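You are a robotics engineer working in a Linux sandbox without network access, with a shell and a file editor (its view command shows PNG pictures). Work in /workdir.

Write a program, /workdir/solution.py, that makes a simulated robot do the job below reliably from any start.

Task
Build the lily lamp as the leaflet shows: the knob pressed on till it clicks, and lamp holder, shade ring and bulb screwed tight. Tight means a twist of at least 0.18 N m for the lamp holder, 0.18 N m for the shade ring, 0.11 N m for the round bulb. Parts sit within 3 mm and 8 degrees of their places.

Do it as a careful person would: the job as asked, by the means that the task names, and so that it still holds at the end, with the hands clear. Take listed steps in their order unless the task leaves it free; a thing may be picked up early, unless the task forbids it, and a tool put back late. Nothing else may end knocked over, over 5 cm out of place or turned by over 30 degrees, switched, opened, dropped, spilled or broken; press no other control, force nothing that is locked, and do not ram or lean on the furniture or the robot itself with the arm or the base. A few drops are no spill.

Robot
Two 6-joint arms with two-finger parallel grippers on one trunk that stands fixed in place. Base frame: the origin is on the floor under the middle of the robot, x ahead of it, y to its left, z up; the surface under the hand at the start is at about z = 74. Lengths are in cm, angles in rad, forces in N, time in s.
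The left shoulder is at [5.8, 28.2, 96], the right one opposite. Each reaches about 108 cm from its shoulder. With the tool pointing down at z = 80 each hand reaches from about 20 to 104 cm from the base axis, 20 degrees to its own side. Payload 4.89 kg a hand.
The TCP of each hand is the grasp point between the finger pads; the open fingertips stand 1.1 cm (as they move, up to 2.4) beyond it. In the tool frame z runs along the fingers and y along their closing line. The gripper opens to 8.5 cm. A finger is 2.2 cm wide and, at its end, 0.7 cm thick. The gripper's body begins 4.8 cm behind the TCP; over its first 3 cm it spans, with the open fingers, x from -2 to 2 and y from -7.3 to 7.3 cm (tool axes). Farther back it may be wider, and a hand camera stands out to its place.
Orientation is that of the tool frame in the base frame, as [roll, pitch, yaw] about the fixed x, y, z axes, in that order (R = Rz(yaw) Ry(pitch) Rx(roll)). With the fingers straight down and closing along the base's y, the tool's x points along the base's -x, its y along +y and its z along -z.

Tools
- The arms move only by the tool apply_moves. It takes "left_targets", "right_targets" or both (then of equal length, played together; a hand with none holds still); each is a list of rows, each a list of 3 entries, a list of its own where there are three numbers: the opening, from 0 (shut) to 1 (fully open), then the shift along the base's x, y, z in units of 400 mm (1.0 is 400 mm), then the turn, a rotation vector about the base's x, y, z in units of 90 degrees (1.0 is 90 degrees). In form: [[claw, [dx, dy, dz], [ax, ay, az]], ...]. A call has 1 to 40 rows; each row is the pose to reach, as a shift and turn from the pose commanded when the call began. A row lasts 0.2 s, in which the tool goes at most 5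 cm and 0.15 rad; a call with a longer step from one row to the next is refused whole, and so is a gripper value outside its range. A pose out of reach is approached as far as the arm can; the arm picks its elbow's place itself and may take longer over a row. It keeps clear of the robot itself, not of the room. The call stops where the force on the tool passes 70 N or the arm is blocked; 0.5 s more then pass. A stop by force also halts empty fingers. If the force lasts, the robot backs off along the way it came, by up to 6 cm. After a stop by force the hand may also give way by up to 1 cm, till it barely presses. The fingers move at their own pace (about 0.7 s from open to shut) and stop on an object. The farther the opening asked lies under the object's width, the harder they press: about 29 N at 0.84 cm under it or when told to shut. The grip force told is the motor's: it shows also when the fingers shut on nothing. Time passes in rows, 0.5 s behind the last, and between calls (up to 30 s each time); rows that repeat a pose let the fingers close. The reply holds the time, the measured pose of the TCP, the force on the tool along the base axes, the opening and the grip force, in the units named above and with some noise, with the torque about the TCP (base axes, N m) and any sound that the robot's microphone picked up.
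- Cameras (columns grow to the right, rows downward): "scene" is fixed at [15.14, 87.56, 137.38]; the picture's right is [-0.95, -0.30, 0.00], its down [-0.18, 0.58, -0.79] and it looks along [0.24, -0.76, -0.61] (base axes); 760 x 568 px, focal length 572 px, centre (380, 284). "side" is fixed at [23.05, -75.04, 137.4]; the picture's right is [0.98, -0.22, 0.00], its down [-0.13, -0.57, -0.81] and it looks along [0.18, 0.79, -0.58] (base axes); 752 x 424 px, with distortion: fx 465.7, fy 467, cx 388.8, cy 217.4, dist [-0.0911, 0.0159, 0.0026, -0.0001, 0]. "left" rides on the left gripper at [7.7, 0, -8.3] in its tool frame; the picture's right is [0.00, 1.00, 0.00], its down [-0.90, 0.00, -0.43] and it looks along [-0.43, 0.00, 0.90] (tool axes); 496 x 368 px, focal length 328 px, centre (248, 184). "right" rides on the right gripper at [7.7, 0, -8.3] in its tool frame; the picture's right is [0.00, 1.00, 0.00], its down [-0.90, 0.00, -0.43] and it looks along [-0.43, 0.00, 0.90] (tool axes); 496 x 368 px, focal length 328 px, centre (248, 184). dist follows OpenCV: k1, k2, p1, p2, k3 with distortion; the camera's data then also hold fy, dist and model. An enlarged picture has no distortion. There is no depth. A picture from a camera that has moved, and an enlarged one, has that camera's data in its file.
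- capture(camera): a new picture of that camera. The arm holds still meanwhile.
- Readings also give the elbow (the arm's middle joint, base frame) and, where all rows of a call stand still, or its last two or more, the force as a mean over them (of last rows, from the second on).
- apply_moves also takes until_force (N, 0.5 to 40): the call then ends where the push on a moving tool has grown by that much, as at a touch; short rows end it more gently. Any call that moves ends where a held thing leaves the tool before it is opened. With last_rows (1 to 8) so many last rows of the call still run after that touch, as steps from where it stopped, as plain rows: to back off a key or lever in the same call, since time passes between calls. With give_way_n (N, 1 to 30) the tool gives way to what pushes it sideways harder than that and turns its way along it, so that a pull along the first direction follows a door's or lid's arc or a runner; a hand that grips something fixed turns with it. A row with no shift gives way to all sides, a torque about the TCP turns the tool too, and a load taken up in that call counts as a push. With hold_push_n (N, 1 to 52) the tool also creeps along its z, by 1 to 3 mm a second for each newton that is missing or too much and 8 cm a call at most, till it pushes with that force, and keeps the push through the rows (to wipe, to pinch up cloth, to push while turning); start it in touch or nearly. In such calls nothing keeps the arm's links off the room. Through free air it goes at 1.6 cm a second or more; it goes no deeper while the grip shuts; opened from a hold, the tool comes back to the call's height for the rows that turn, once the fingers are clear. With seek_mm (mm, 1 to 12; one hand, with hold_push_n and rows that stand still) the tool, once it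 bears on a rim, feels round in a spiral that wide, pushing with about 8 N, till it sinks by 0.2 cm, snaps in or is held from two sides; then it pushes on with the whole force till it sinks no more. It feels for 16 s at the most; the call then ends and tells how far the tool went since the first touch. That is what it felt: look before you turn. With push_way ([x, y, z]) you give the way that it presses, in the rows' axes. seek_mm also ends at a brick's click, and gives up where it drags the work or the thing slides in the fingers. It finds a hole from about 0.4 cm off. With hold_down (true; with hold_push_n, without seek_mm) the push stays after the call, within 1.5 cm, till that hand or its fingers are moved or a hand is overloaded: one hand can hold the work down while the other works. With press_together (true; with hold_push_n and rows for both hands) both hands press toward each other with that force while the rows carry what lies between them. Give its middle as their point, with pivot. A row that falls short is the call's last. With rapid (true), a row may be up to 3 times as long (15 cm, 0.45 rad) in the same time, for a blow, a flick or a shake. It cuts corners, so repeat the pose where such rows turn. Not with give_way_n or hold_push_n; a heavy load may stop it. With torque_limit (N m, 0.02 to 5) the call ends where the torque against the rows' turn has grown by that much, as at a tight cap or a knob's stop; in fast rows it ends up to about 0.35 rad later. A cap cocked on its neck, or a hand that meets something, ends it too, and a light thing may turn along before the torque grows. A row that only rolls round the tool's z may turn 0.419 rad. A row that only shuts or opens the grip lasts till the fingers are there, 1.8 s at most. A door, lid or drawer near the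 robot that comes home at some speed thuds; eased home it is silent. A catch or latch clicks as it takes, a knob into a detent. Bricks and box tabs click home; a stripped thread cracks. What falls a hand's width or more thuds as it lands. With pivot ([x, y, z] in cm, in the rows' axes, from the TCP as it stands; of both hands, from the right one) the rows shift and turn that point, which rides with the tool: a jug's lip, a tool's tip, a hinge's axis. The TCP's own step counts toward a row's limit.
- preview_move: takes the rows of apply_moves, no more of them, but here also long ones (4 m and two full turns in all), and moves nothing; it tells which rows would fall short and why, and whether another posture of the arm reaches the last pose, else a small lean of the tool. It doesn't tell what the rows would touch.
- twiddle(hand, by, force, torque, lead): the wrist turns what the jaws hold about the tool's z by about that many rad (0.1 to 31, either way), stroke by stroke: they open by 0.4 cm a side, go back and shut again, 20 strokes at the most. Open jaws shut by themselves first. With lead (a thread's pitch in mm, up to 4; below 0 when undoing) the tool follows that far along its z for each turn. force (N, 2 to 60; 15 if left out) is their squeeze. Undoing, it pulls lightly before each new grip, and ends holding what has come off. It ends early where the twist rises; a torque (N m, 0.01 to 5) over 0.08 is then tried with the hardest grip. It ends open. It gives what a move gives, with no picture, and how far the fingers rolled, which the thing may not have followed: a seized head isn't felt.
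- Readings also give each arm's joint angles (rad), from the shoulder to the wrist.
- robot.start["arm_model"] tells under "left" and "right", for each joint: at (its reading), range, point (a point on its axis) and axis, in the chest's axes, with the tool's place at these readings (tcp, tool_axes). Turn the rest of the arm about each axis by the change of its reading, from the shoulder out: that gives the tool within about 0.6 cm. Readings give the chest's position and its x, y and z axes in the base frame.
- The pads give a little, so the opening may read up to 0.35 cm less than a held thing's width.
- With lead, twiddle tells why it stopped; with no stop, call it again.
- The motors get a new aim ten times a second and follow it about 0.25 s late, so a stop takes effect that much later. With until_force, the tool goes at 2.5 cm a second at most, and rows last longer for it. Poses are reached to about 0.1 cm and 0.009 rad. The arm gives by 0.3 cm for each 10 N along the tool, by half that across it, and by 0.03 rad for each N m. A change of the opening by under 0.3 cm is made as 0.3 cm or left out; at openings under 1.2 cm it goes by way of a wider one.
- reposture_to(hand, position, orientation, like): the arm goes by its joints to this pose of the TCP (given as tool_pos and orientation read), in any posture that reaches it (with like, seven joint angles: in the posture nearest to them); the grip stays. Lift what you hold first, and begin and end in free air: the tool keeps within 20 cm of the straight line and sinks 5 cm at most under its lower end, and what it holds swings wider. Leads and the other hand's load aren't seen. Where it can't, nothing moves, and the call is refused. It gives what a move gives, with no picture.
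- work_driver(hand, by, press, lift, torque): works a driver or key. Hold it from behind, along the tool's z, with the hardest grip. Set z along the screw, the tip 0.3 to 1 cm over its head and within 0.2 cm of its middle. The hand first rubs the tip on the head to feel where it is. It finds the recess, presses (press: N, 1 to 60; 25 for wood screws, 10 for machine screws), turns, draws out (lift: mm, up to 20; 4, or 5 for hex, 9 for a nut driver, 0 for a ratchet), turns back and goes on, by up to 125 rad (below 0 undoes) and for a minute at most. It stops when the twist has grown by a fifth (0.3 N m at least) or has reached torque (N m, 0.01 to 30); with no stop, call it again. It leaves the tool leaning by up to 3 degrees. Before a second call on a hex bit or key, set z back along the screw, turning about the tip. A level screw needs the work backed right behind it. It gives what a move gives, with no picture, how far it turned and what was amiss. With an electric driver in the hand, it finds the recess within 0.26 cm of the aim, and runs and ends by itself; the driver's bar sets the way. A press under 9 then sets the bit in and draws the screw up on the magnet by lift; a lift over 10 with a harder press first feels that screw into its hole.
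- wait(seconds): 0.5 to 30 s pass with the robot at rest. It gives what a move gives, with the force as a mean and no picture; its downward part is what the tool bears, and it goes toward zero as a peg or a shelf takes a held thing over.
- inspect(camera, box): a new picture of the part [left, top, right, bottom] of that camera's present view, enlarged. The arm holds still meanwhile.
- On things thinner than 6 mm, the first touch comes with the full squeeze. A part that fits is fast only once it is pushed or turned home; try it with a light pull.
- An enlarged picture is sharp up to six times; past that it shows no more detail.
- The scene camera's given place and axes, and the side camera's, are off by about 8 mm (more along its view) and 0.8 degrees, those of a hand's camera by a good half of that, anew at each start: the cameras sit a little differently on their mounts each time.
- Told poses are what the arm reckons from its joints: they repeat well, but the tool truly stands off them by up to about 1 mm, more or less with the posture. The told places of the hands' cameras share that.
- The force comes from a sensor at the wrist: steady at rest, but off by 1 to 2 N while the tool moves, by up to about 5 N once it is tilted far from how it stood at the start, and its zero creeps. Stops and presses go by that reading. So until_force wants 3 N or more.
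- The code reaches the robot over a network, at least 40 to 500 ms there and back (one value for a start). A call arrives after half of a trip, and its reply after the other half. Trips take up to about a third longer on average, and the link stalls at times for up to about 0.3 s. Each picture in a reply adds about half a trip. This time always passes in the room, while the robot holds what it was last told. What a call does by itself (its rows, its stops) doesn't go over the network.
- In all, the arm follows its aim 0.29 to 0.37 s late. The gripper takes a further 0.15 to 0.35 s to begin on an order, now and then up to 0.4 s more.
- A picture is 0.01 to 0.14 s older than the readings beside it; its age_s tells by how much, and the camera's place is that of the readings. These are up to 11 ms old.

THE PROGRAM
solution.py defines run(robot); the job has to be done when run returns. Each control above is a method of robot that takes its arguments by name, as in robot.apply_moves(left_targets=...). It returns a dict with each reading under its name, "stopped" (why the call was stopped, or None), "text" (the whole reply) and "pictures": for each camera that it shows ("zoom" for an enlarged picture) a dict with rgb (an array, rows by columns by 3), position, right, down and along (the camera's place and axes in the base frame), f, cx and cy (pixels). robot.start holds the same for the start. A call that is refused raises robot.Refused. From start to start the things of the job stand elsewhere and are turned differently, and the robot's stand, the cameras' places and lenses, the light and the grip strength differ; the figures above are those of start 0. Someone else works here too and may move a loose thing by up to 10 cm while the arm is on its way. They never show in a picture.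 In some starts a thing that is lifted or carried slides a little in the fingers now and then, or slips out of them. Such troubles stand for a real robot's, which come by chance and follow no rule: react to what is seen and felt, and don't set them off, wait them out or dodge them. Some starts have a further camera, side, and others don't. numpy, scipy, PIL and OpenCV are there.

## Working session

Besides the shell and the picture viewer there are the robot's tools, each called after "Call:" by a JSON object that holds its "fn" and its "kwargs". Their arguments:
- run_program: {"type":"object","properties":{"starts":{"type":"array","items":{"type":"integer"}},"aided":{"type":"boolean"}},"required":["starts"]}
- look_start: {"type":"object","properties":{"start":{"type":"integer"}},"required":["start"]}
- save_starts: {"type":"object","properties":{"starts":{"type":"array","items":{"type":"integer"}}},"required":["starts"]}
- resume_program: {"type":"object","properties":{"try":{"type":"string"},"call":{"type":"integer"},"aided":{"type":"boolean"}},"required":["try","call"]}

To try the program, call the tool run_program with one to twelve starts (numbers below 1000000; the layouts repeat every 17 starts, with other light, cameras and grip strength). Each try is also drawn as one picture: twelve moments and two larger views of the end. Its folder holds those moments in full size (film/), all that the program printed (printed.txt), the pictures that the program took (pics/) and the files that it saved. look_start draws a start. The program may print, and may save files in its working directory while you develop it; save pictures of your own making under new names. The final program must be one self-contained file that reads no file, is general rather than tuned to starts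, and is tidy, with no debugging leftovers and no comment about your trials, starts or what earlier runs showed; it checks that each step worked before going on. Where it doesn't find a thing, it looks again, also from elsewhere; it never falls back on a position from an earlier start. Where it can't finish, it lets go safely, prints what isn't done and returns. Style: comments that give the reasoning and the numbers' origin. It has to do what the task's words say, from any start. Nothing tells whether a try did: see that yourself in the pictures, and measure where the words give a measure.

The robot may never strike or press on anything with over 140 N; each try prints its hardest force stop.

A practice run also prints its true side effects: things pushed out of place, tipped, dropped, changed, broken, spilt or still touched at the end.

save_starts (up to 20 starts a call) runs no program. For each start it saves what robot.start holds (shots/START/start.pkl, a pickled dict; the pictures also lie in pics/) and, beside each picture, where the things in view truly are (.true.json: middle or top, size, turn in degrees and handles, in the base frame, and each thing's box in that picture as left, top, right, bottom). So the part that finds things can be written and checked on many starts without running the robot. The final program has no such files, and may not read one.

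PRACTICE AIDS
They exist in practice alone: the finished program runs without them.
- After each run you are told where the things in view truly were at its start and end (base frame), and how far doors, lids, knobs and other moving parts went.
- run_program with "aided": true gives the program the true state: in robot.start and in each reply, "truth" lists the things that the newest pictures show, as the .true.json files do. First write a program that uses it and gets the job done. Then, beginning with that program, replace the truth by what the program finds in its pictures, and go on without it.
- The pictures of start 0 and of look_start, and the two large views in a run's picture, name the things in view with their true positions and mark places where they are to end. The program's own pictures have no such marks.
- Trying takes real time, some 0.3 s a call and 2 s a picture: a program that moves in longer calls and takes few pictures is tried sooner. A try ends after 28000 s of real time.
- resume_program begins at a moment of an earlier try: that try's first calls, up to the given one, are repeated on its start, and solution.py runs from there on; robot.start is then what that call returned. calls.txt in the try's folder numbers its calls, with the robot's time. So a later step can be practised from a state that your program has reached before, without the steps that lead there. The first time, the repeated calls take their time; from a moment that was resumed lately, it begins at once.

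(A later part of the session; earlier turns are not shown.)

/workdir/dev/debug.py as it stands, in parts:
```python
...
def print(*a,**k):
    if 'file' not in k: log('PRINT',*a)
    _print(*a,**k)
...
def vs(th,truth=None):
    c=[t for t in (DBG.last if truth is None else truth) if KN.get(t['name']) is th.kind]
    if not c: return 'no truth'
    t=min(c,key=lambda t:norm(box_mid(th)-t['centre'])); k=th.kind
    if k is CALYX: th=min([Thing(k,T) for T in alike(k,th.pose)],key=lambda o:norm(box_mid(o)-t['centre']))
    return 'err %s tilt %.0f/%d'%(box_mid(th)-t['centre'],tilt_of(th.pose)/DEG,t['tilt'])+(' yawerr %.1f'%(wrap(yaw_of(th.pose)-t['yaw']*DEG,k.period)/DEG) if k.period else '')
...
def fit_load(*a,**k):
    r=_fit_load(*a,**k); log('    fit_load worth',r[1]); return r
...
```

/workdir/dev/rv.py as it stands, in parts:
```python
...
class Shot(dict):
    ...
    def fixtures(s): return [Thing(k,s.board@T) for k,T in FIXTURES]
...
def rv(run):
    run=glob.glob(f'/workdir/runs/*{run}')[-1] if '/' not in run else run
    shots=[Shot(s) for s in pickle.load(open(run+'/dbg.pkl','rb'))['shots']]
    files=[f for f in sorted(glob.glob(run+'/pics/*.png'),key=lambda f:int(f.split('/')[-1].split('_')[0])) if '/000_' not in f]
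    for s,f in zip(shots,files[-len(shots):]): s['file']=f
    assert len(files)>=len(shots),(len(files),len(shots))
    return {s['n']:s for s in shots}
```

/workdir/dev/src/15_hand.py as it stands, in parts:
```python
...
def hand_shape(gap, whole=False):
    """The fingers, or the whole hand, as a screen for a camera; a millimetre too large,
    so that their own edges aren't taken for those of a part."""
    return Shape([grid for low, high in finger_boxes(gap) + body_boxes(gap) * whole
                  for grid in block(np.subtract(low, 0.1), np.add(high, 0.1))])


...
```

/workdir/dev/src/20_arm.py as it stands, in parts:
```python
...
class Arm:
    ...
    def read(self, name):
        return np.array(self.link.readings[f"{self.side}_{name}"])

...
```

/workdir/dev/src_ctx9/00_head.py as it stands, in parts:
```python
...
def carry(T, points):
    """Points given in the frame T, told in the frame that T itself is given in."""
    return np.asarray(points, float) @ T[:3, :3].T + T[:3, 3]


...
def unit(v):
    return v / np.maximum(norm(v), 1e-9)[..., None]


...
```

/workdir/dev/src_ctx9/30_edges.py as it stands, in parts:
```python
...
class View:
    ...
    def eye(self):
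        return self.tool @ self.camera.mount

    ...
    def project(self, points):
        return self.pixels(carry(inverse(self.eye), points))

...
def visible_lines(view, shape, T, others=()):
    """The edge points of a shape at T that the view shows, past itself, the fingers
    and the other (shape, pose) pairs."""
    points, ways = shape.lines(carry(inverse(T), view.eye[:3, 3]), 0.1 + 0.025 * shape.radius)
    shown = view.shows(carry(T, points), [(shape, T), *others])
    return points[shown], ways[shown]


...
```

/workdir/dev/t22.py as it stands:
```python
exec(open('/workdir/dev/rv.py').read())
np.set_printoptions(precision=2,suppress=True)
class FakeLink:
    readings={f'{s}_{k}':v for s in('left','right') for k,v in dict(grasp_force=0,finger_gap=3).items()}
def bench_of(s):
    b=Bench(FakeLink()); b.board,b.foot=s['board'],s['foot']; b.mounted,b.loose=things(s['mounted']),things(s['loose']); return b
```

```bash
cd /workdir; for r in runs/03[3-8]_*; do echo "# $r"; awk '/== mount 0/{p=1} /== mount 1 /{p=0} p' $r/log.txt | grep -E "take knob|feel|heard|pressed|confirm seen|load moved|PRINT" | cut -c1-170 | tail -9; done 2>/dev/null | tail -230
```

```text
 133  346.4     feel True [-0.96  4.    0.1 ] bottom [-2.58 -3.4   2.34] F [0.3 0.2 0.6] 
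 138  363.0   heard snap
 138  363.0     feel True [-4.5 35.   0.1] bottom [-1.99 -3.12  6.35] F [ 0.  -0.4  2.1] 
 139  364.8   pressed True
 143  374.0   confirm seen err [-0.01  0.03  0.19] tilt 1/0 SEAT err [-0.02  0.01 -0.  ] tilt 0/0
# runs/035_start79
 131  369.1     feel False [-2.41  3.5   0.4 ] bottom [ 3.19 -2.86  3.7 ] F [ 0.8  1.  -0.4] 
 132  372.2     feel True [-1.2  3.5  0.1] bottom [ 3.21 -2.8   2.98] F [ 0.9  1.5 -0.6] 
 133  378.0     feel True [-2.98 25.    0.1 ] bottom [ 3.26 -2.82  1.9 ] F [0.3 1.8 1.8] 
 137  389.1   load moved [ 0.07 -0.   -0.34] [ 0.88  1.09 -2.92] old err [-0.08 -0.1  -0.4 ] tilt 0/0 new err [-0.04 -0.1  -0.06] tilt 1/0
 138  391.2     feel True [-0.75  4.    0.1 ] bottom [ 3.25 -2.82  2.25] F [1.2 0.9 0.8] 
 143  409.2   heard snap
 143  409.2     feel True [-4.5 35.   0.1] bottom [ 2.88 -2.26  6.37] F [0.1 1.4 1.7] 
 144  411.3   pressed True
 148  419.2   confirm seen err [-0.15 -0.11  0.14] tilt 1/0 SEAT err [-0.11 -0.07 -0.  ] tilt 0/0
# runs/035_start80
 115  272.1   take knob left [42.84 29.18 75.7 ] lean 10 10 cost 0.75
 126  304.9   load moved [ 0.02 -0.01  0.01] [ 0.12  0.36 -0.76] old err [-0.07 -0.08  0.03] tilt 0/0 new err [-0.05 -0.06  0.01] tilt 0/0
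 129  308.7     feel False [-2.52  3.5   0.4 ] bottom [-2.57 -3.47  3.66] F [ 0.1 -0.9  1.2] 
 130  312.0     feel False [-1.16  3.5   0.1 ] bottom [-2.59 -3.45  2.52] F [-0.1 -0.5  0.5] 
 131  313.5     feel True [-1.02  4.    0.1 ] bottom [-2.58 -3.44  2.33] F [-0.2 -0.7  1.9] 
 136  328.5   heard snap
 136  328.5     feel True [-4.5 35.   0.1] bottom [-1.95 -3.14  6.36] F [ 0.6 -0.5  2.2] 
 137  330.1   pressed True
 141  339.2   confirm seen err [0.04 0.02 0.1 ] tilt 2/0 SEAT err [ 0.02  0.03 -0.  ] tilt 0/0
# runs/035_start81
 116  296.6   take knob right [37.65 -5.97 75.7 ] lean 10 10 cost 0.76
 127  328.9   load moved [0.02 0.   0.02] [-0.12  1.7   1.3 ] old err [0.01 0.   0.02] tilt 0/0 new err [0.01 0.03 0.01] tilt 2/0
 130  333.0     feel False [-2.49  3.5   0.4 ] bottom [-2.56 -3.43  3.73] F [-0.6 -0.2 -0.2] 
 131  336.5     feel False [-1.23  3.5   0.1 ] bottom [-2.57 -3.41  2.44] F [-0.5 -0.1  0.5] 
 132  338.2     feel True [-0.94  4.    0.1 ] bottom [-2.58 -3.39  2.35] F [-0.6  0.1  1.5] 
 137  354.1   heard snap
 137  354.1     feel True [-4.5 35.   0.1] bottom [-2.28 -2.8   6.43] F [-0.9 -0.2  2.4] 
 138  355.9   pressed True
 142  365.6   confirm seen err [0.03 0.04 0.13] tilt 1/0 SEAT err [ 0.02  0.06 -0.  ] tilt 0/0
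# runs/035_start82
 117  300.1   take knob left [37.5   5.88 75.7 ] lean 10 10 cost 0.75
 128  331.0   load moved [0.01 0.   0.01] [-0.04  0.45 -0.35] old err [ 0.15 -0.04  0.05] tilt 0/0 new err [ 0.15 -0.03  0.05] tilt 0/0
 131  335.0     feel False [-2.5  3.5  0.4] bottom [-2.59 -3.38  3.7 ] F [-0.4 -0.7 -0.9] 
 132  338.5     feel False [-1.2  3.5  0.1] bottom [-2.61 -3.39  2.57] F [-0.3 -1.  -0.7] 
 133  340.2     feel True [-1.07  4.    0.1 ] bottom [-2.6  -3.39  2.36] F [-0.3 -1.3  0.1] 
 138  356.7   heard snap
 138  356.7     feel True [-4.5 35.   0.1] bottom [-1.99 -3.11  6.38] F [ 0.1 -1.2  1.7] 
 139  358.4   pressed True
 143  367.6   confirm seen err [ 0.14 -0.04  0.06] tilt 1/0 SEAT err [ 0.12 -0.05 -0.  ] tilt 0/0
# runs/035_start83
 116  317.6   take knob right [35.75 -5.06 75.69] lean 10 10 cost 0.75
 127  351.0   load moved [0.05 0.   0.04] [0.01 0.92 0.17] old err [ 0.1  -0.04 -0.05] tilt 0/0 new err [ 0.06 -0.04 -0.1 ] tilt 1/0
 130  355.5     feel False [-2.41  3.5   0.4 ] bottom [-2.55 -3.4   3.68] F [-0.2 -0.5  1. ] 
 131  358.5     feel True [-1.18  3.5   0.1 ] bottom [-2.48 -3.44  2.92] F [ 0.4 -1.1  1.3] 
 132  364.1   heard snap
 132  364.1     feel True [-2.92 25.    0.1 ] bottom [-2.46 -3.39  1.91] F [0.8 0.2 1.4] 
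 138  374.6   confirm seen err [-0.01  0.02  0.06] tilt 2/0 SEAT err [-0.07  0.02 -0.  ] tilt 0/0
# runs/036_start78
# runs/037_start84
 117  297.9   take knob left [36.62  3.81 75.7 ] lean 10 10 cost 0.76
 128  329.3   load moved [-0.01 -0.   -0.01] [ 0.12  0.35 -0.95] old err [-0.07  0.01  0.04] tilt 0/0 new err [-0.06 -0.    0.05] tilt 0/0
 131  333.7     feel False [-2.47  3.5   0.4 ] bottom [-2.53 -3.36  3.71] F [-1.   0.3  0.8] 
 132  337.2     feel False [-1.21  3.5   0.1 ] bottom [-2.55 -3.4   2.51] F [-0.8  0.4  0.9] 
 133  338.9     feel True [-1.01  4.    0.1 ] bottom [-2.55 -3.41  2.35] F [-1.   0.5  1.5] 
 138  355.6   heard snap
 138  355.6     feel True [-4.5 35.   0.1] bottom [-1.96 -3.08  6.39] F [-0.1 -0.6  1.9] 
 139  357.4   pressed True
 143  366.5   confirm seen err [-0.12 -0.03  0.14] tilt 0/0 SEAT err [-0.08 -0.06 -0.  ] tilt 0/0
# runs/037_start85
 117  320.5   take knob left [38.64 20.7  75.7 ] lean 10 10 cost 0.75
 128  355.5   load moved [-0.05  0.01 -0.03] [0.02 2.67 0.02] old err [ 0.04  0.   -0.03] tilt 0/2 new err [-0.   -0.01 -0.  ] tilt 3/2
 131  360.2     feel False [-2.52  3.5   0.4 ] bottom [-2.53 -3.39  3.67] F [ 0.7 -1.   0.2] 
 132  363.7     feel False [-1.17  3.5   0.1 ] bottom [-2.54 -3.39  2.52] F [ 0.  -0.6 -0.1] 
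 133  365.4     feel True [-1.02  4.    0.1 ] bottom [-2.56 -3.4   2.39] F [ 0.2 -0.2  0.7] 
 138  381.2   heard snap
 138  381.2     feel True [-4.5 35.   0.1] bottom [-2.   -3.03  6.34] F [ 0.8 -0.9  1.7] 
 139  383.0   pressed True
 143  392.7   confirm seen err [ 0.03 -0.    0.15] tilt 2/0 SEAT err [-0.01 -0.02 -0.  ] tilt 0/0
# runs/037_start86
 109  258.7   take knob left [56.25  6.05 75.69] lean 10 10 cost 0.75
 120  291.0   load moved [ 0.02 -0.02  0.02] [ 0.18  0.99 -0.96] old err [-0.08 -0.11 -0.03] tilt 0/0 new err [-0.06 -0.09 -0.04] tilt 1/0
 123  295.1     feel False [-2.46  3.5   0.4 ] bottom [-2.64 -3.42  3.75] F [0.  0.  0.2] 
 124  298.6     feel False [-1.25  3.5   0.1 ] bottom [-2.63 -3.41  2.45] F [-0.2  0.   0.1] 
 125  300.5     feel True [-0.95  4.    0.1 ] bottom [-2.61 -3.43  2.34] F [-0.3  0.   1.6] 
 130  316.3   heard snap
 130  316.3     feel True [-4.5 35.   0.1] bottom [-1.98 -3.05  6.33] F [-1.   0.4  3.8] 
 131  318.1   pressed True
 135  326.9   confirm seen err [-0.04 -0.1   0.17] tilt 2/0 SEAT err [-0.04 -0.08 -0.  ] tilt 0/0
# runs/037_start87
 117  328.2   take knob right [ 33.7  -15.97  75.7 ] lean 10 10 cost 0.76
 128  362.4   load moved [-0.02 -0.   -0.02] [-0.13  1.36  1.11] old err [ 0.01  0.03 -0.02] tilt 0/0 new err [ 0.02  0.01 -0.  ] tilt 1/0
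 131  366.8     feel False [-2.49  3.5   0.4 ] bottom [-2.6  -3.42  3.75] F [0.1 0.7 0. ] 
 132  370.4     feel False [-1.25  3.5   0.1 ] bottom [-2.6  -3.44  2.5 ] F [0.5 0.8 0.2] 
 133  372.1     feel True [-1.   4.   0.1] bottom [-2.56 -3.42  2.36] F [0.9 0.6 0.9] 
 138  389.2   heard snap
 138  389.2     feel True [-4.5 35.   0.1] bottom [-2.23 -2.83  6.35] F [1.2 1.  1.5] 
 139  391.0   pressed True
 143  401.2   confirm seen err [-0.01  0.    0.06] tilt 1/0 SEAT err [ 0.01 -0.01 -0.  ] tilt 0/0
# runs/037_start88
 711 1759.4     feel False [-2.44  3.5   0.4 ] bottom [-2.61 -3.43  3.72] F [ 1.  -1.7  0.3] 
 712 1761.3     feel True [-1.22  3.5   0.1 ] bottom [-2.6  -3.46  3.49] F [ 1.4 -2.   0.5] 
 713 1766.1     feel True [-3.49 25.    0.1 ] bottom [-2.58 -3.38  2.42] F [ 1.3 -1.6  2.8] 
 717 1776.2   load moved [ 1.16  0.   -0.42] [  1.08 -17.74  -2.12] old err [ 0.29 -0.7  -0.58] tilt 0/143 new err [ 0.04 -0.05  0.41] tilt 18/143
 722 1791.2   load moved [0.02 0.01 0.01] [ 0.21 -0.54 -0.12] old err [ 0.09 -0.07  0.38] tilt 0/161 new err [ 0.09 -0.05  0.39] tilt 1/161
 723 1791.2 PRINT Step 1: the knob has moved too far in the fingers.
 727 1800.0     feel True [-2.44  3.5   0.4 ] bottom [-5.04 16.01  1.46] F [ 1.3 -2.7  0.9] 
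 728 1801.5     feel True [-2.16  4.    0.1 ] bottom [-5.04 16.01  1.46] F [ 1.5 -2.8  0.1] 
 735 1818.5 PRINT Not done: knob, sleeve, leaf, sleeve, leaf, sleeve, calyx, lamp holder, large whorl, medium whorl, small whorl, shade ring, bulb.
# runs/037_start89
 115  279.0   take knob left [41.33 23.31 75.69] lean 10 10 cost 0.75
 126  309.4   load moved [-0.    0.01 -0.  ] [-0.15  0.53  0.62] old err [ 0.02 -0.02  0.03] tilt 0/0 new err [ 0.04 -0.01  0.04] tilt 0/0
 129  313.5     feel False [-2.45  3.5   0.4 ] bottom [-2.59 -3.42  3.7 ] F [ 1.4  1.  -0.6] 
 130  317.0     feel False [-1.2  3.5  0.1] bottom [-2.57 -3.43  2.51] F [ 1.   0.7 -0.3] 
 131  318.7     feel True [-1.01  4.    0.1 ] bottom [-2.6  -3.45  2.38] F [1.2 0.8 0. ] 
 136  335.2   heard snap
 136  335.2     feel True [-4.5 35.   0.1] bottom [-1.89 -3.1   6.38] F [ 1.8 -0.5  2.2] 
 137  336.9   pressed True
 141  346.0   confirm seen err [-0.01 -0.04  0.04] tilt 0/0 SEAT err [ 0.03 -0.03 -0.  ] tilt 0/0
# runs/037_start90
 116  327.0   take knob right [ 27.98 -30.16  75.7 ] lean 20 20 cost 0.95
 127  364.3   load moved [-0.02 -0.01 -0.02] [-0.67  1.    1.81] old err [ 0.01 -0.03  0.  ] tilt 0/0 new err [-0.01 -0.02  0.01] tilt 1/0
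 130  369.2     feel False [-2.47  3.5   0.4 ] bottom [-2.57 -3.32  3.71] F [-0.9  0.7 -0.5] 
 131  372.2     feel True [-1.21  3.5   0.1 ] bottom [-2.56 -3.34  3.01] F [-1.4  0.8 -1.1] 
 132  378.1   heard snap
 132  378.1     feel True [-3.01 25.    0.1 ] bottom [-2.51 -3.36  1.81] F [-1.4  1.6  0.2] 
 138  392.2   confirm seen err [-0.02 -0.03  0.15] tilt 1/0 SEAT err [-0.02  0.01 -0.  ] tilt 0/0
# runs/037_start91
 106  255.2   take knob right [ 52.03 -23.45  74.79] lean 10 10 cost 0.76
 117  285.7   load moved [-0.01 -0.   -0.01] [-0.12  0.92 -0.54] old err [-0.   -0.02  0.02] tilt 0/0 new err [ 0.   -0.02  0.02] tilt 1/0
 120  289.9     feel False [-2.53  3.5   0.4 ] bottom [-2.57 -3.35  3.69] F [-0.4  0.1  0.1] 
 121  293.1     feel False [-1.19  3.5   0.1 ] bottom [-2.52 -3.36  2.49] F [-0.2  0.2 -0.1] 
 122  294.9     feel True [-0.99  4.    0.1 ] bottom [-2.52 -3.36  2.37] F [-0.4  0.3  0.9] 
 127  313.3   heard snap
 127  313.3     feel True [-4.5 35.   0.1] bottom [-2.19 -2.8   6.39] F [-0.8 -0.4  3.7] 
 128  315.0   pressed True
 132  324.8   confirm seen err [-0.03  0.01  0.19] tilt 1/0 SEAT err [-0.07  0.01 -0.  ] tilt 0/0
# runs/037_start95
 131  337.0     feel False [-2.55  3.5   0.4 ] bottom [-2.6  -3.48  3.67] F [-0.3 -0.6  0.2] 
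 132  339.6     feel True [-1.17  3.5   0.1 ] bottom [-2.58 -3.47  3.05] F [ 0.1 -0.8  0.1] 
 133  345.1     feel True [-3.05 25.    0.1 ] bottom [-2.53 -3.5   1.89] F [-0.8 -0.5  2.7] 
 137  355.4   load moved [ 0.2  -0.   -0.47] [-0.41  1.49  1.05] old err [-0.   -0.14 -0.41] tilt 0/0 new err [-0.04 -0.02  0.09] tilt 1/0
 138  357.8     feel True [-0.89  4.    0.1 ] bottom [-2.6  -3.32  2.39] F [ 0.3 -0.9  1.3] 
 143  374.3   heard snap
 143  374.3     feel True [-4.5 35.   0.1] bottom [-1.99 -3.1   6.34] F [ 0.4 -1.6  1.9] 
 144  376.1   pressed True
 148  385.4   confirm seen err [-0.04 -0.03 -0.03] tilt 0/0 SEAT err [-0.04  0.02 -0.  ] tilt 0/0
# runs/037_start99
 117  324.9   take knob left [37.37  5.88 75.69] lean 10 10 cost 0.75
 128  358.0   load moved [-0.07 -0.01  0.21] [ 0.14 -1.55 -1.5 ] old err [-0.01 -0.01  0.26] tilt 0/2 new err [-0.02 -0.06  0.04] tilt 1/2
 131  362.7     feel False [-2.22  3.5   0.4 ] bottom [-2.54 -3.45  3.75] F [0.  0.3 0.9] 
 132  366.4     feel False [-1.25  3.5   0.1 ] bottom [-2.59 -3.45  2.43] F [-0.1  0.7  0.3] 
 133  368.2     feel True [-0.93  4.    0.1 ] bottom [-2.57 -3.46  2.35] F [-0.3  0.8  1.2] 
 138  385.5   heard snap
 138  385.5     feel True [-4.5 35.   0.1] bottom [-1.96 -3.14  6.34] F [0.1 0.8 2.6] 
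 139  387.4   pressed True
 143  397.2   confirm seen err [-0.01 -0.03  0.08] tilt 1/0 SEAT err [-0.03 -0.02 -0.  ] tilt 0/0
# runs/038_start100
 122  323.7 PRINT Step 1: the right arm didn't get through: stopped in row 7 (right hand): the held thing left the tool; the commanded pose is now the measured one.
 208  549.9   take knob right [35.69 -5.08 75.69] lean 10 10 cost 0.75
 219  583.6   load moved [0.02 0.   0.02] [ 0.39  0.33 -2.02] old err [ 0.05  0.   -0.02] tilt 0/0 new err [ 0.08  0.   -0.04] tilt 0/0
 222  588.0     feel False [-2.48  3.5   0.4 ] bottom [-2.56 -3.4   3.69] F [-0.1  0.1 -1.5] 
 223  590.7     feel True [-1.19  3.5   0.1 ] bottom [-2.6  -3.42  2.98] F [ 0.1  0.  -1.4] 
 224  596.0   heard snap
 224  596.0     feel True [-2.98 25.    0.1 ] bottom [-2.56 -3.44  1.92] F [0.3 0.3 0.6] 
 230  609.2 PRINT Step 1: the knob doesn't sit right.
 303  803.4   confirm seen err [-0.01  0.05  0.14] tilt 0/0 SEAT err [-0.01 -0.   -0.  ] tilt 0/0
# runs/038_start101
 117  308.2   take knob left [36.66  3.8  75.7 ] lean 10 10 cost 0.76
 128  341.6   load moved [-0.03  0.   -0.02] [ 0.22  0.25 -1.63] old err [-0.06 -0.02 -0.03] tilt 0/0 new err [-0.05 -0.05 -0.01] tilt 0/0
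 131  346.5     feel False [-2.5  3.5  0.4] bottom [-2.59 -3.38  3.73] F [ 0.3 -0.6  0.3] 
 132  350.2     feel False [-1.23  3.5   0.1 ] bottom [-2.55 -3.42  2.52] F [-0.1 -0.2  0.4] 
 133  351.9     feel True [-1.02  4.    0.1 ] bottom [-2.54 -3.44  2.36] F [ 0.2 -0.3  1.1] 
 138  369.8   heard snap
 138  369.8     feel True [-4.5 35.   0.1] bottom [-2.   -3.11  6.38] F [ 0.3 -0.3  0.7] 
 139  371.7   pressed True
 143  381.4   confirm seen err [-0.   -0.03  0.04] tilt 1/0 SEAT err [-0.04 -0.06 -0.  ] tilt 0/0
# runs/038_start102
 117  296.1   take knob left [38.62 20.7  75.7 ] lean 10 10 cost 0.75
 128  329.2   load moved [ 0.24 -0.01 -0.31] [ 0.77  1.55 -4.07] old err [ 0.03 -0.05 -0.01] tilt 0/0 new err [0.21 0.01 0.34] tilt 2/0
 131  334.4     feel False [-2.82  3.5   0.4 ] bottom [-2.58 -3.37  3.68] F [-0.2 -0.2 -1. ] 
 132  336.2     feel True [-1.18  3.5   0.1 ] bottom [-2.53 -3.37  3.44] F [0.7 0.  0.2] 
 133  341.7   heard snap
 133  341.7     feel True [-3.44 25.    0.1 ] bottom [-2.5  -3.37  2.26] F [ 1.6 -0.1  0.3] 
 134  343.2   heard pop
 139  354.5 PRINT Step 1: the knob doesn't sit right.
 211  532.8   confirm seen err [ 0.02 -0.03  0.14] tilt 1/0 SEAT err [ 0.03 -0.04 -0.1 ] tilt 0/0
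# runs/038_start103
 109  307.6   take knob left [56.28  6.08 75.7 ] lean 10 10 cost 0.75
 120  344.8   load moved [-0.03  0.01 -0.02] [ 0.32  0.61 -1.2 ] old err [0.08 0.02 0.06] tilt 0/0 new err [0.05 0.01 0.07] tilt 1/0
 123  350.1     feel False [-2.52  3.5   0.4 ] bottom [-2.62 -3.39  3.7 ] F [-0.2 -0.1  0. ] 
 124  353.9     feel False [-1.2  3.5  0.1] bottom [-2.6  -3.4   2.51] F [ 0.3 -0.5  0.3] 
 125  355.9     feel True [-1.01  4.    0.1 ] bottom [-2.6  -3.39  2.38] F [ 0.3 -0.3  1.3] 
 130  373.1   heard snap
 130  373.1     feel True [-4.5 35.   0.1] bottom [-1.99 -3.1   6.4 ] F [-0.4  0.3  4.4] 
 131  375.1   pressed True
 135  385.2   confirm seen err [ 0.03 -0.06  0.03] tilt 1/0 SEAT err [ 0.01 -0.01 -0.  ] tilt 0/0
# runs/038_start104
 116  324.9   take knob right [ 33.69 -15.97  75.7 ] lean 10 10 cost 0.76
 127  358.9   load moved [ 0.   -0.01  0.  ] [-0.1   1.57  0.88] old err [ 0.05 -0.06 -0.01] tilt 0/0 new err [ 0.04 -0.05 -0.02] tilt 2/0
 130  363.7     feel False [-2.48  3.5   0.4 ] bottom [-2.62 -3.49  3.68] F [ 1.  -0.7 -0.5] 
 131  366.5     feel True [-1.18  3.5   0.1 ] bottom [-2.62 -3.46  3.02] F [ 0.4 -0.7 -0.4] 
 132  372.1   heard snap
 132  372.1     feel True [-3.02 25.    0.1 ] bottom [-2.59 -3.39  1.83] F [ 0.4 -0.6  0.2] 
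 138  384.8   confirm seen err [ 0.   -0.06  0.08] tilt 1/0 SEAT err [ 0.02 -0.06 -0.  ] tilt 0/0
# runs/038_start105
 117  315.6   take knob left [27.27 30.93 74.79] lean 20 20 cost 1.08
 128  350.9   load moved [-0. -0. -0.] [-0.45 -0.01  0.84] old err [ 0.04  0.03 -0.04] tilt 0/0 new err [ 0.03  0.03 -0.04] tilt 0/0
 131  355.7     feel False [-2.47  3.5   0.4 ] bottom [-2.63 -3.42  3.75] F [-0.4  1.  -0.3] 
 132  359.4     feel False [-1.25  3.5   0.1 ] bottom [-2.64 -3.42  2.45] F [-0.4  1.1  0.2] 
 133  361.1     feel True [-0.95  4.    0.1 ] bottom [-2.62 -3.43  2.39] F [0.  0.8 1.1] 
 138  378.5   heard snap
 138  378.5     feel True [-4.5 35.   0.1] bottom [-1.97 -3.07  6.39] F [0.5 0.  1.6] 
 139  380.4   pressed True
 143  390.2   confirm seen err [0.01 0.01 0.11] tilt 2/0 SEAT err [ 0.04  0.03 -0.  ] tilt 0/0
# runs/038_start106
 115  292.8   take knob left [41.33 23.29 75.7 ] lean 10 10 cost 0.75
 126  324.5   load moved [-0. -0. -0.] [-0.29  0.41  1.3 ] old err [-0.01 -0.09  0.02] tilt 0/0 new err [-0.01 -0.1   0.02] tilt 1/0
 129  329.1     feel False [-2.51  3.5   0.4 ] bottom [-2.57 -3.36  3.65] F [ 0.3  0.2 -0.2] 
 130  332.5     feel False [-1.15  3.5   0.1 ] bottom [-2.55 -3.4   2.56] F [0.3 0.2 0.2] 
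 131  334.3     feel True [-1.06  4.    0.1 ] bottom [-2.54 -3.41  2.34] F [0.9 0.4 0.4] 
 136  351.7   heard snap
 136  351.7     feel True [-4.5 35.   0.1] bottom [-1.91 -3.09  6.36] F [0.4 0.2 0.7] 
 137  353.5   pressed True
 141  362.9   confirm seen err [-0.02 -0.03  0.08] tilt 1/0 SEAT err [-0.01 -0.05 -0.  ] tilt 0/0
# runs/038_start107
 116  311.4   take knob right [ 28.   -30.16  75.69] lean 20 20 cost 0.95
 127  347.0   load moved [-0.04 -0.   -0.03] [-0.56  0.52  1.59] old err [0.03 0.02 0.03] tilt 0/0 new err [-0.01  0.02  0.05] tilt 0/0
 130  351.7     feel False [-2.53  3.5   0.4 ] bottom [-2.56 -3.37  3.75] F [-0.5  0.4  0.2] 
 131  355.3     feel False [-1.25  3.5   0.1 ] bottom [-2.6  -3.43  2.51] F [-0.8  0.3  0.2] 
 132  357.1     feel True [-1.01  4.    0.1 ] bottom [-2.61 -3.4   2.35] F [-1.  -0.2  1.1] 
 138  381.0   heard snap
 138  381.0     feel True [-4.5 35.   0.1] bottom [-2.29 -2.81  6.35] F [-0.3 -0.3  2.6] 
 139  382.9   pressed True
 143  393.1   confirm seen err [-0.02 -0.    0.21] tilt 3/0 SEAT err [-0.04  0.03 -0.  ] tilt 0/0
```

```bash
cd /workdir; cat dev/t30.py; cat dev/rv.py; for f in dev/t6[6-9].py dev/t7*.py; do echo "### $f"; head -30 $f; done; for r in runs/0[2-3]*; do [ -f $r/log.txt ] && grep -q "lamp is built" $r/log.txt && ! grep -q "heard snap" $r/log.txt && echo nosnap $r; done
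```

```text
exec(open('/workdir/dev/t22.py').read())
def builder_of(run,n):
    d=pickle.load(open(f'/workdir/runs/{run}/dbg.pkl','rb')); s=d['states'][n]
    j=Builder.__new__(Builder); j.bench=bench_of(s); j.tried=[]; j.taken=None
    for h in j.bench.hands: vars(h.camera).update(s['cams'][h.side])
    return j,d
if __name__=='__main__':
    j,d=builder_of('021_start32',451); b=j.bench
    Bench.travel=lambda s,h,T:print(h.side,T[:3,3],'lean',lean_of(T)/DEG,h.solve(T)[0],'\n',h.solve(T)[1])
    Hand.look=lambda *a:None
    b.lamp_views(b.hands[1]); print(b.foot[:3,3])
    j,d=builder_of('021_start30',407); b=j.bench
    ring=[t for t in b.loose if t.kind is RING][0]
    p=j.detour(ring); 
    for T in way_in(p.pick,False): b.travel(p.arm,T)
# review helpers: python -i or exec; rv(run) -> shots with views
import glob,sys,pickle,time,json
for f in sorted(glob.glob('/workdir/dev/src/*.py')): exec(compile(open(f).read(),f,'exec'))
exec(open('/workdir/dev/vis.py').read())
_s=open('/workdir/dev/debug.py').read()
exec(_s[_s.index('KN='):_s.index('class DBG')]); exec(_s[_s.index('def box_mid'):_s.index('_call=Link.call')])
def things(l): return [Thing(KINDS[n],T) for n,T in l]
class Shot(dict):
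    def view(s):
        cam=Camera(); vars(cam).update(s['state']['cams'][s['side']])
        rgb=cv2.imread(s['file'])[...,::-1]
        return View(cam,dict(rgb=rgb,f=s['f'],cx=s['c'][0],cy=s['c'][1]),s['tool'],s['gap'])
    @property
    def lamp(s): return assembled(s['state']['foot'],things(s['state']['mounted']))
    @property
    def loose(s): return things(s['state']['loose'])
    @property
    def board(s): return s['state']['board']
    @property
    def fixtures(s): return [Thing(k,s.board@T) for k,T in FIXTURES]
    @property
    def held(s):
        l=s['state']['loads'][s['side']]; return l and Thing(KINDS[l[0]],s['tool']@l[1])
def rv(run):
    run=glob.glob(f'/workdir/runs/*{run}')[-1] if '/' not in run else run
    shots=[Shot(s) for s in pickle.load(open(run+'/dbg.pkl','rb'))['shots']]
    files=[f for f in sorted(glob.glob(run+'/pics/*.png'),key=lambda f:int(f.split('/')[-1].split('_')[0])) if '/000_' not in f]
    for s,f in zip(shots,files[-len(shots):]): s['file']=f
    assert len(files)>=len(shots),(len(files),len(shots))
    return {s['n']:s for s in shots}
### dev/t66.py
exec(open('/workdir/dev/rv.py').read())
np.set_printoptions(precision=2,suppress=True)
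S=rv('037_start88')
def show(ns,guess):
    views=[S[n].view for n in ns]; s=S[ns[0]]; board=s.board; kind=guess.kind
    on_foot=int(norm((guess.middle-s.lamp[0].pose[:3,3])[:2])<FOOT_RADIUS)
    screens=[o.model for o in s.lamp[on_foot:]+s.fixtures+[t for t in s.loose if norm(t.middle-guess.middle)>1.5]]
    maps=[np.where(v.covered(screens),UNSEEN,v.likeness(kind,board)) for v in views]
    for g in suggestions(views,maps,kind,guess.middle):
      for gg in (g,g.upended()):
        f,w=fit_thing(gg,views,screens,(0.5,0.5,0.5,0.2,0.2,0.2),(0.6,0.3,0.15,0.08,0.05))
        o=np.mean([match_outlines(v,m,kind,f.pose[None],0.15)[0][0] for v,m in zip(views,maps)])
        print('  ',gg is g,round(tilt_of(gg.pose)/DEG),'->',round(tilt_of(f.pose)/DEG),'worth %.2f outline %.2f'%(w,o),vs(f,s['truth']))
show((264,266),Thing(KNOB,pose((46.44,9.3,74.9))))
show((65,67),Thing(KNOB,pose((27.37,30.96,74.0))))
# load fits
for a,b in((125,127),(134,136),(140,142),(149,151)):
    own,side=S[a].view,S[b].view; part=S[a].held; s=S[a]
    screens=[t.model for t in s.lamp+s.fixtures[:1]]
    r,w=fit_load(part,own,side,screens); print(a,'fit %.2f'%w,vs(r,S[b]['truth']))
    t=[t for t in S[b]['truth'] if 'knob' in t['name']][0]
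    p2=Thing(KNOB,shift(*(t['centre']-part.middle))@part.pose); r,w=fit_load(p2,own,side,screens); print('   from truth %.2f'%w,vs(r,S[b]['truth']))
### dev/t67.py
exec(open('/workdir/dev/rv.py').read())
np.set_printoptions(precision=2,suppress=True)
S=rv('037_start88')
_fe=fit_edges
def fit_edges(*a):
    x,w=_fe(*a); print('     x',x,'n',len(w),'worth %.2f'%w.mean()); return x,w
a,b=134,136
own,side=S[a].view,S[b].view; part=S[a].held; s=S[a]
screens=[t.model for t in s.lamp+s.fixtures[:1]]
print([ (m[:3,3],rotvec(m)) for m in slips(KNOB)])
r,w=fit_load(part,own,side,screens); print(a,'fit %.2f'%w,vs(r,S[b]['truth']))
print([t for t in S[b]['truth'] if 'knob' in t['name']],part.middle)
### dev/t68.py
exec(open('/workdir/dev/rv.py').read())
np.set_printoptions(precision=2,suppress=True)
src=open('/workdir/dev/src/55_load.py').read()
new=src.replace("for move in slips(kind)), key","for move in slips(kind) + [pose(far * along) for far in (-0.8, -0.4, 0.4, 0.8)]), key").replace("    worth, slip = fitted(np.eye(4))\n","    along = ray @ frame[:3, :3]\n    worth, slip = fitted(np.eye(4))\n")
old_fit=fit_load; exec(new); new_fit=fit_load
S=rv('037_start88'); ns=sorted(S)
for a,b in zip(ns,ns[1:]):
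    if S[a]['tag']=='measure_load':
        own,side=S[a].view,S[b].view; part=S[a].held; s=S[a]
        screens=[t.model for t in s.lamp+s.fixtures[:1]]
        print(a,'start',vs(part,S[b]['truth']))
        for f in(old_fit,new_fit):
            r,w=f(part,own,side,screens); print('    fit %.2f'%w,vs(r,S[b]['truth']))
### dev/t69.py
exec(open('/workdir/dev/rv.py').read())
np.set_printoptions(precision=2,suppress=True)
import re
for run in sorted(glob.glob('/workdir/runs/03[257]_*')):
    S=rv(run)
    for l in open(run+'/log.txt'):
        m=re.match(r'\s*(\d+) .*examine knob \[.*\] -> \[(.*?)\] tilt (\d+)',l)
        if not m: continue
        n=int(m.group(1)); ns=[k for k in S if k<=n][-2:]; mid=np.array(m.group(2).split(),float)
        views=[S[k].view for k in ns]; s=S[ns[0]]
        t=[t for t in S[ns[1]]['truth'] if 'knob' in t['name']]
        if not t or 45<t[0]['tilt']<135: continue
        on_foot=int(norm((mid-s.lamp[0].pose[:3,3])[:2])<FOOT_RADIUS)
        screens=[o.model for o in s.lamp[on_foot:]+s.fixtures+[t for t in s.loose if norm(t.middle-mid)>1.5]]
        g=Thing(KNOB,pose(mid-KNOB.shape.middle))
        w=[fit_thing(gg,views,screens,(0.5,0.5,0.5,0.2,0.2,0.2),(0.3,0.15,0.08,0.05))[1] for gg in(g,g.upended())]
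        print(run[-11:],n,t[0]['tilt'],'%.2f %.2f  gap %.2f'%(w[0],w[1],w[0]-w[1]))
### dev/t70.py
exec(open('/workdir/dev/rv.py').read())
np.set_printoptions(precision=2,suppress=True)
import re
out=[]
for run in sorted(glob.glob('/workdir/runs/03[257]_*')):
    S=rv(run)
    for l in open(run+'/log.txt'):
        m=re.match(r'\s*(\d+) .*examine knob \[(.*?)\] -> \[(.*?)\] tilt (\d+)',l)
        if not m: continue
        n=int(m.group(1)); ns=[k for k in S if k<=n][-2:]; mid=np.array(m.group(2).split(),float)
        views=[S[k].view for k in ns]; s=S[ns[0]]
        on_foot=int(norm((mid-s.lamp[0].pose[:3,3])[:2])<FOOT_RADIUS)
        others=s.lamp[on_foot:]+s.fixtures+[t for t in s.loose if norm(t.middle-mid)>2]
        r=measure(Thing(KNOB,pose(mid-KNOB.shape.middle)),views,s.board,others)
        out.append(vs(r,S[ns[1]]['truth']).split('tilt')[-1] if r else 'None')
print(' '.join(out))
### dev/t71.py
import sys,time,re
src=open('/workdir/dev/t30.py').read().split("if __name__")[0]; exec(src)
for run in sorted(glob.glob('/workdir/runs/'+sys.argv[1])):
    out=[]
    for l in open(run+'/log.txt'):
        m=re.match(r'\s*(\d+) .*== mount (\d+) ',l)
        if m and int(m.group(2))>=7:
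            j,d=builder_of(run.split('/')[-1],int(m.group(1))); b=j.bench; step=STEPS[int(m.group(2))]
            th=[t for t in b.loose if t.kind is step.kind][0]
            p=j.plan(th,alike(step.kind,b.foot@step.seat),bool(step.twist)); tag=''
            if not p: p=j.detour(th); tag='*'
            out.append('%s%s:%s'%(tag,step.kind.name[:4],p and '%s%.1f'%(p.arm.side[0],p.cost)))
    print(run[-7:],' '.join(out),flush=True)
```

```bash
cd /workdir; export OMP_NUM_THREADS=1; cat > dev/t72.py <<'E'
exec(open('/workdir/dev/rv.py').read())
np.set_printoptions(precision=2,suppress=True,linewidth=200)
S=rv('038_start102')
_fe=fit_edges
def fit_edges(*a):
    x,w=_fe(*a); print('     x',x,'n',len(w),'worth %.2f'%w.mean()); return x,w
ns=sorted(S)
a=[n for n in ns if S[n]['tag']=='measure_load'][0]; b=ns[ns.index(a)+1]
own,side=S[a].view,S[b].view; part=S[a].held; s=S[a]
screens=[t.model for t in s.lamp+s.fixtures[:1]]
r,w=fit_load(part,own,side,screens); print(a,b,'fit %.2f'%w,vs(r,S[b]['truth']),vs(part,S[b]['truth']))
print(S[a]['file'],S[b]['file'])
print('rays',unit(part.middle-own.eye[:3,3]),unit(part.middle-side.eye[:3,3]),'closing',own.tool[:3,1])
ims=[]
for v in(own,side):
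    im=np.clip(v.rgb,0,255).astype(np.uint8)[...,::-1].copy(); im=cv2.resize(im,None,fx=1.5,fy=1.5)
    for th,c in((part,(0,255,0)),(r,(0,0,255))):
        p,_=visible_lines(v,th.kind.shape,th.pose,screens+([(hand_shape(own.gap,whole=True),own.tool)] if v is side else []))
        for q in v.project(carry(th.pose,p)): cv2.circle(im,tuple(int(x) for x in (q+.5)*1.5),2,c,-1)
    ims.append(im)
h=min(i.shape[0] for i in ims); cv2.imwrite('v/a.png',np.hstack([i[:h] for i in ims]))
E
python dev/t72.py
```

```text
     x [ 0.01  0.   -0.01 -0.    0.02  0.05 -0.15  0.01 -0.02 -0.03] n 162 worth 0.72
     x [-0.37  0.   -0.03 -0.   -0.02 -0.   -0.15 -0.1   0.02  0.04] n 167 worth 0.73
     x [-0.11  0.   -0.2  -0.    0.    0.01  0.05  0.02 -0.   -0.01] n 140 worth 0.72
     x [-0.16 -0.    0.31 -0.   -0.01 -0.   -0.16 -0.09  0.02  0.05] n 170 worth 0.72
     x [-0.16 -0.01  0.3  -0.    0.01 -0.   -0.52  0.02 -0.03 -0.07] n 203 worth 0.52
     x [ 0.    0.01 -0.01 -0.   -0.14 -0.03 -0.13  0.01 -0.01 -0.03] n 158 worth 0.72
     x [-0.07  0.    0.15  0.    0.03  0.03  0.1  -0.01  0.02  0.04] n 145 worth 0.50
     x [-0.11  0.01  0.09 -0.   -0.23  0.   -0.01  0.    0.    0.01] n 150 worth 0.46
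     x [ 0.09  0.    0.43 -0.   -0.22  0.05 -0.28  0.02 -0.01 -0.03] n 132 worth 0.66
     x [ 0.03  0.    0.36 -0.   -0.01  0.02 -0.16 -0.02  0.01  0.01] n 163 worth 0.72
     x [ 0.01  0.01 -0.03 -0.    0.01  0.01  0.14  0.06 -0.   -0.01] n 127 worth 0.72
     x [ 0.15  0.01 -0.29 -0.    0.01  0.02  0.24  0.02 -0.   -0.  ] n 121 worth 0.74
     x [ 0.   -0.   -0.03  0.    0.06 -0.02 -0.26 -0.07 -0.01 -0.01] n 169 worth 0.70
     x [ 0.01 -0.   -0.06  0.    0.12 -0.07 -0.39  0.01 -0.04 -0.08] n 188 worth 0.58
     x [ 0.17  0.    0.32 -0.    0.16  0.02  0.02 -0.04  0.02  0.06] n 154 worth 0.69
     x [-0.15  0.   -0.41 -0.   -0.02 -0.01 -0.13 -0.11  0.    0.01] n 168 worth 0.73
     x [-0.    0.   -0.4  -0.    0.    0.01  0.24  0.02 -0.   -0.  ] n 122 worth 0.75
     x [ 0.05  0.   -0.06 -0.   -0.01 -0.03 -0.13  0.01 -0.02 -0.04] n 159 worth 0.72
     x [-0.12 -0.01  0.25 -0.   -0.03 -0.01 -0.15 -0.09  0.02  0.05] n 167 worth 0.74
     x [ 0.05  0.   -0.07  0.   -0.13  0.02  0.15  0.03  0.    0.  ] n 128 worth 0.72
     x [ 0.12 -0.   -0.12  0.   -0.3   0.01  0.01  0.04 -0.01 -0.03] n 135 worth 0.65
     x [ 0.11  0.    0.02 -0.   -0.26 -0.02  0.12  0.04 -0.   -0.01] n 130 worth 0.48
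     x [ 0.01 -0.01  0.38 -0.   -0.12 -0.01 -0.17  0.    0.    0.  ] n 145 worth 0.48
     x [-0.    0.    0.34  0.   -0.16  0.04 -0.11  0.02  0.    0.  ] n 131 worth 0.64
     x [ 0.18  0.01 -0.33 -0.    0.    0.01  0.25  0.01  0.    0.  ] n 121 worth 0.75
     x [ 0.06  0.01 -0.21 -0.    0.03 -0.01  0.52  0.19 -0.02 -0.02] n 146 worth 0.56
     x [-0.07  0.    0.06 -0.   -0.08  0.04 -0.14 -0.01 -0.01 -0.01] n 140 worth 0.67
     x [-0.06  0.    0.08 -0.    0.09  0.01 -0.22 -0.02 -0.01 -0.02] n 142 worth 0.68
     x [ 0.09  0.01  0.31 -0.    0.19  0.01  0.01  0.02  0.01  0.02] n 127 worth 0.67
     x [ 0.03  0.   -0.06 -0.    0.    0.01  0.18  0.05  0.   -0.  ] n 123 worth 0.74
125 127 fit 0.74 err [0.21 0.01 0.34] tilt 2/0 err [ 0.03 -0.05 -0.01] tilt 0/0
/workdir/runs/038_start102/pics/155_zoom.png /workdir/runs/038_start102/pics/158_zoom.png
rays [-0.45 -0.14 -0.88] [ 0.    0.91 -0.41] closing [ 0.25 -0.97  0.01]
```

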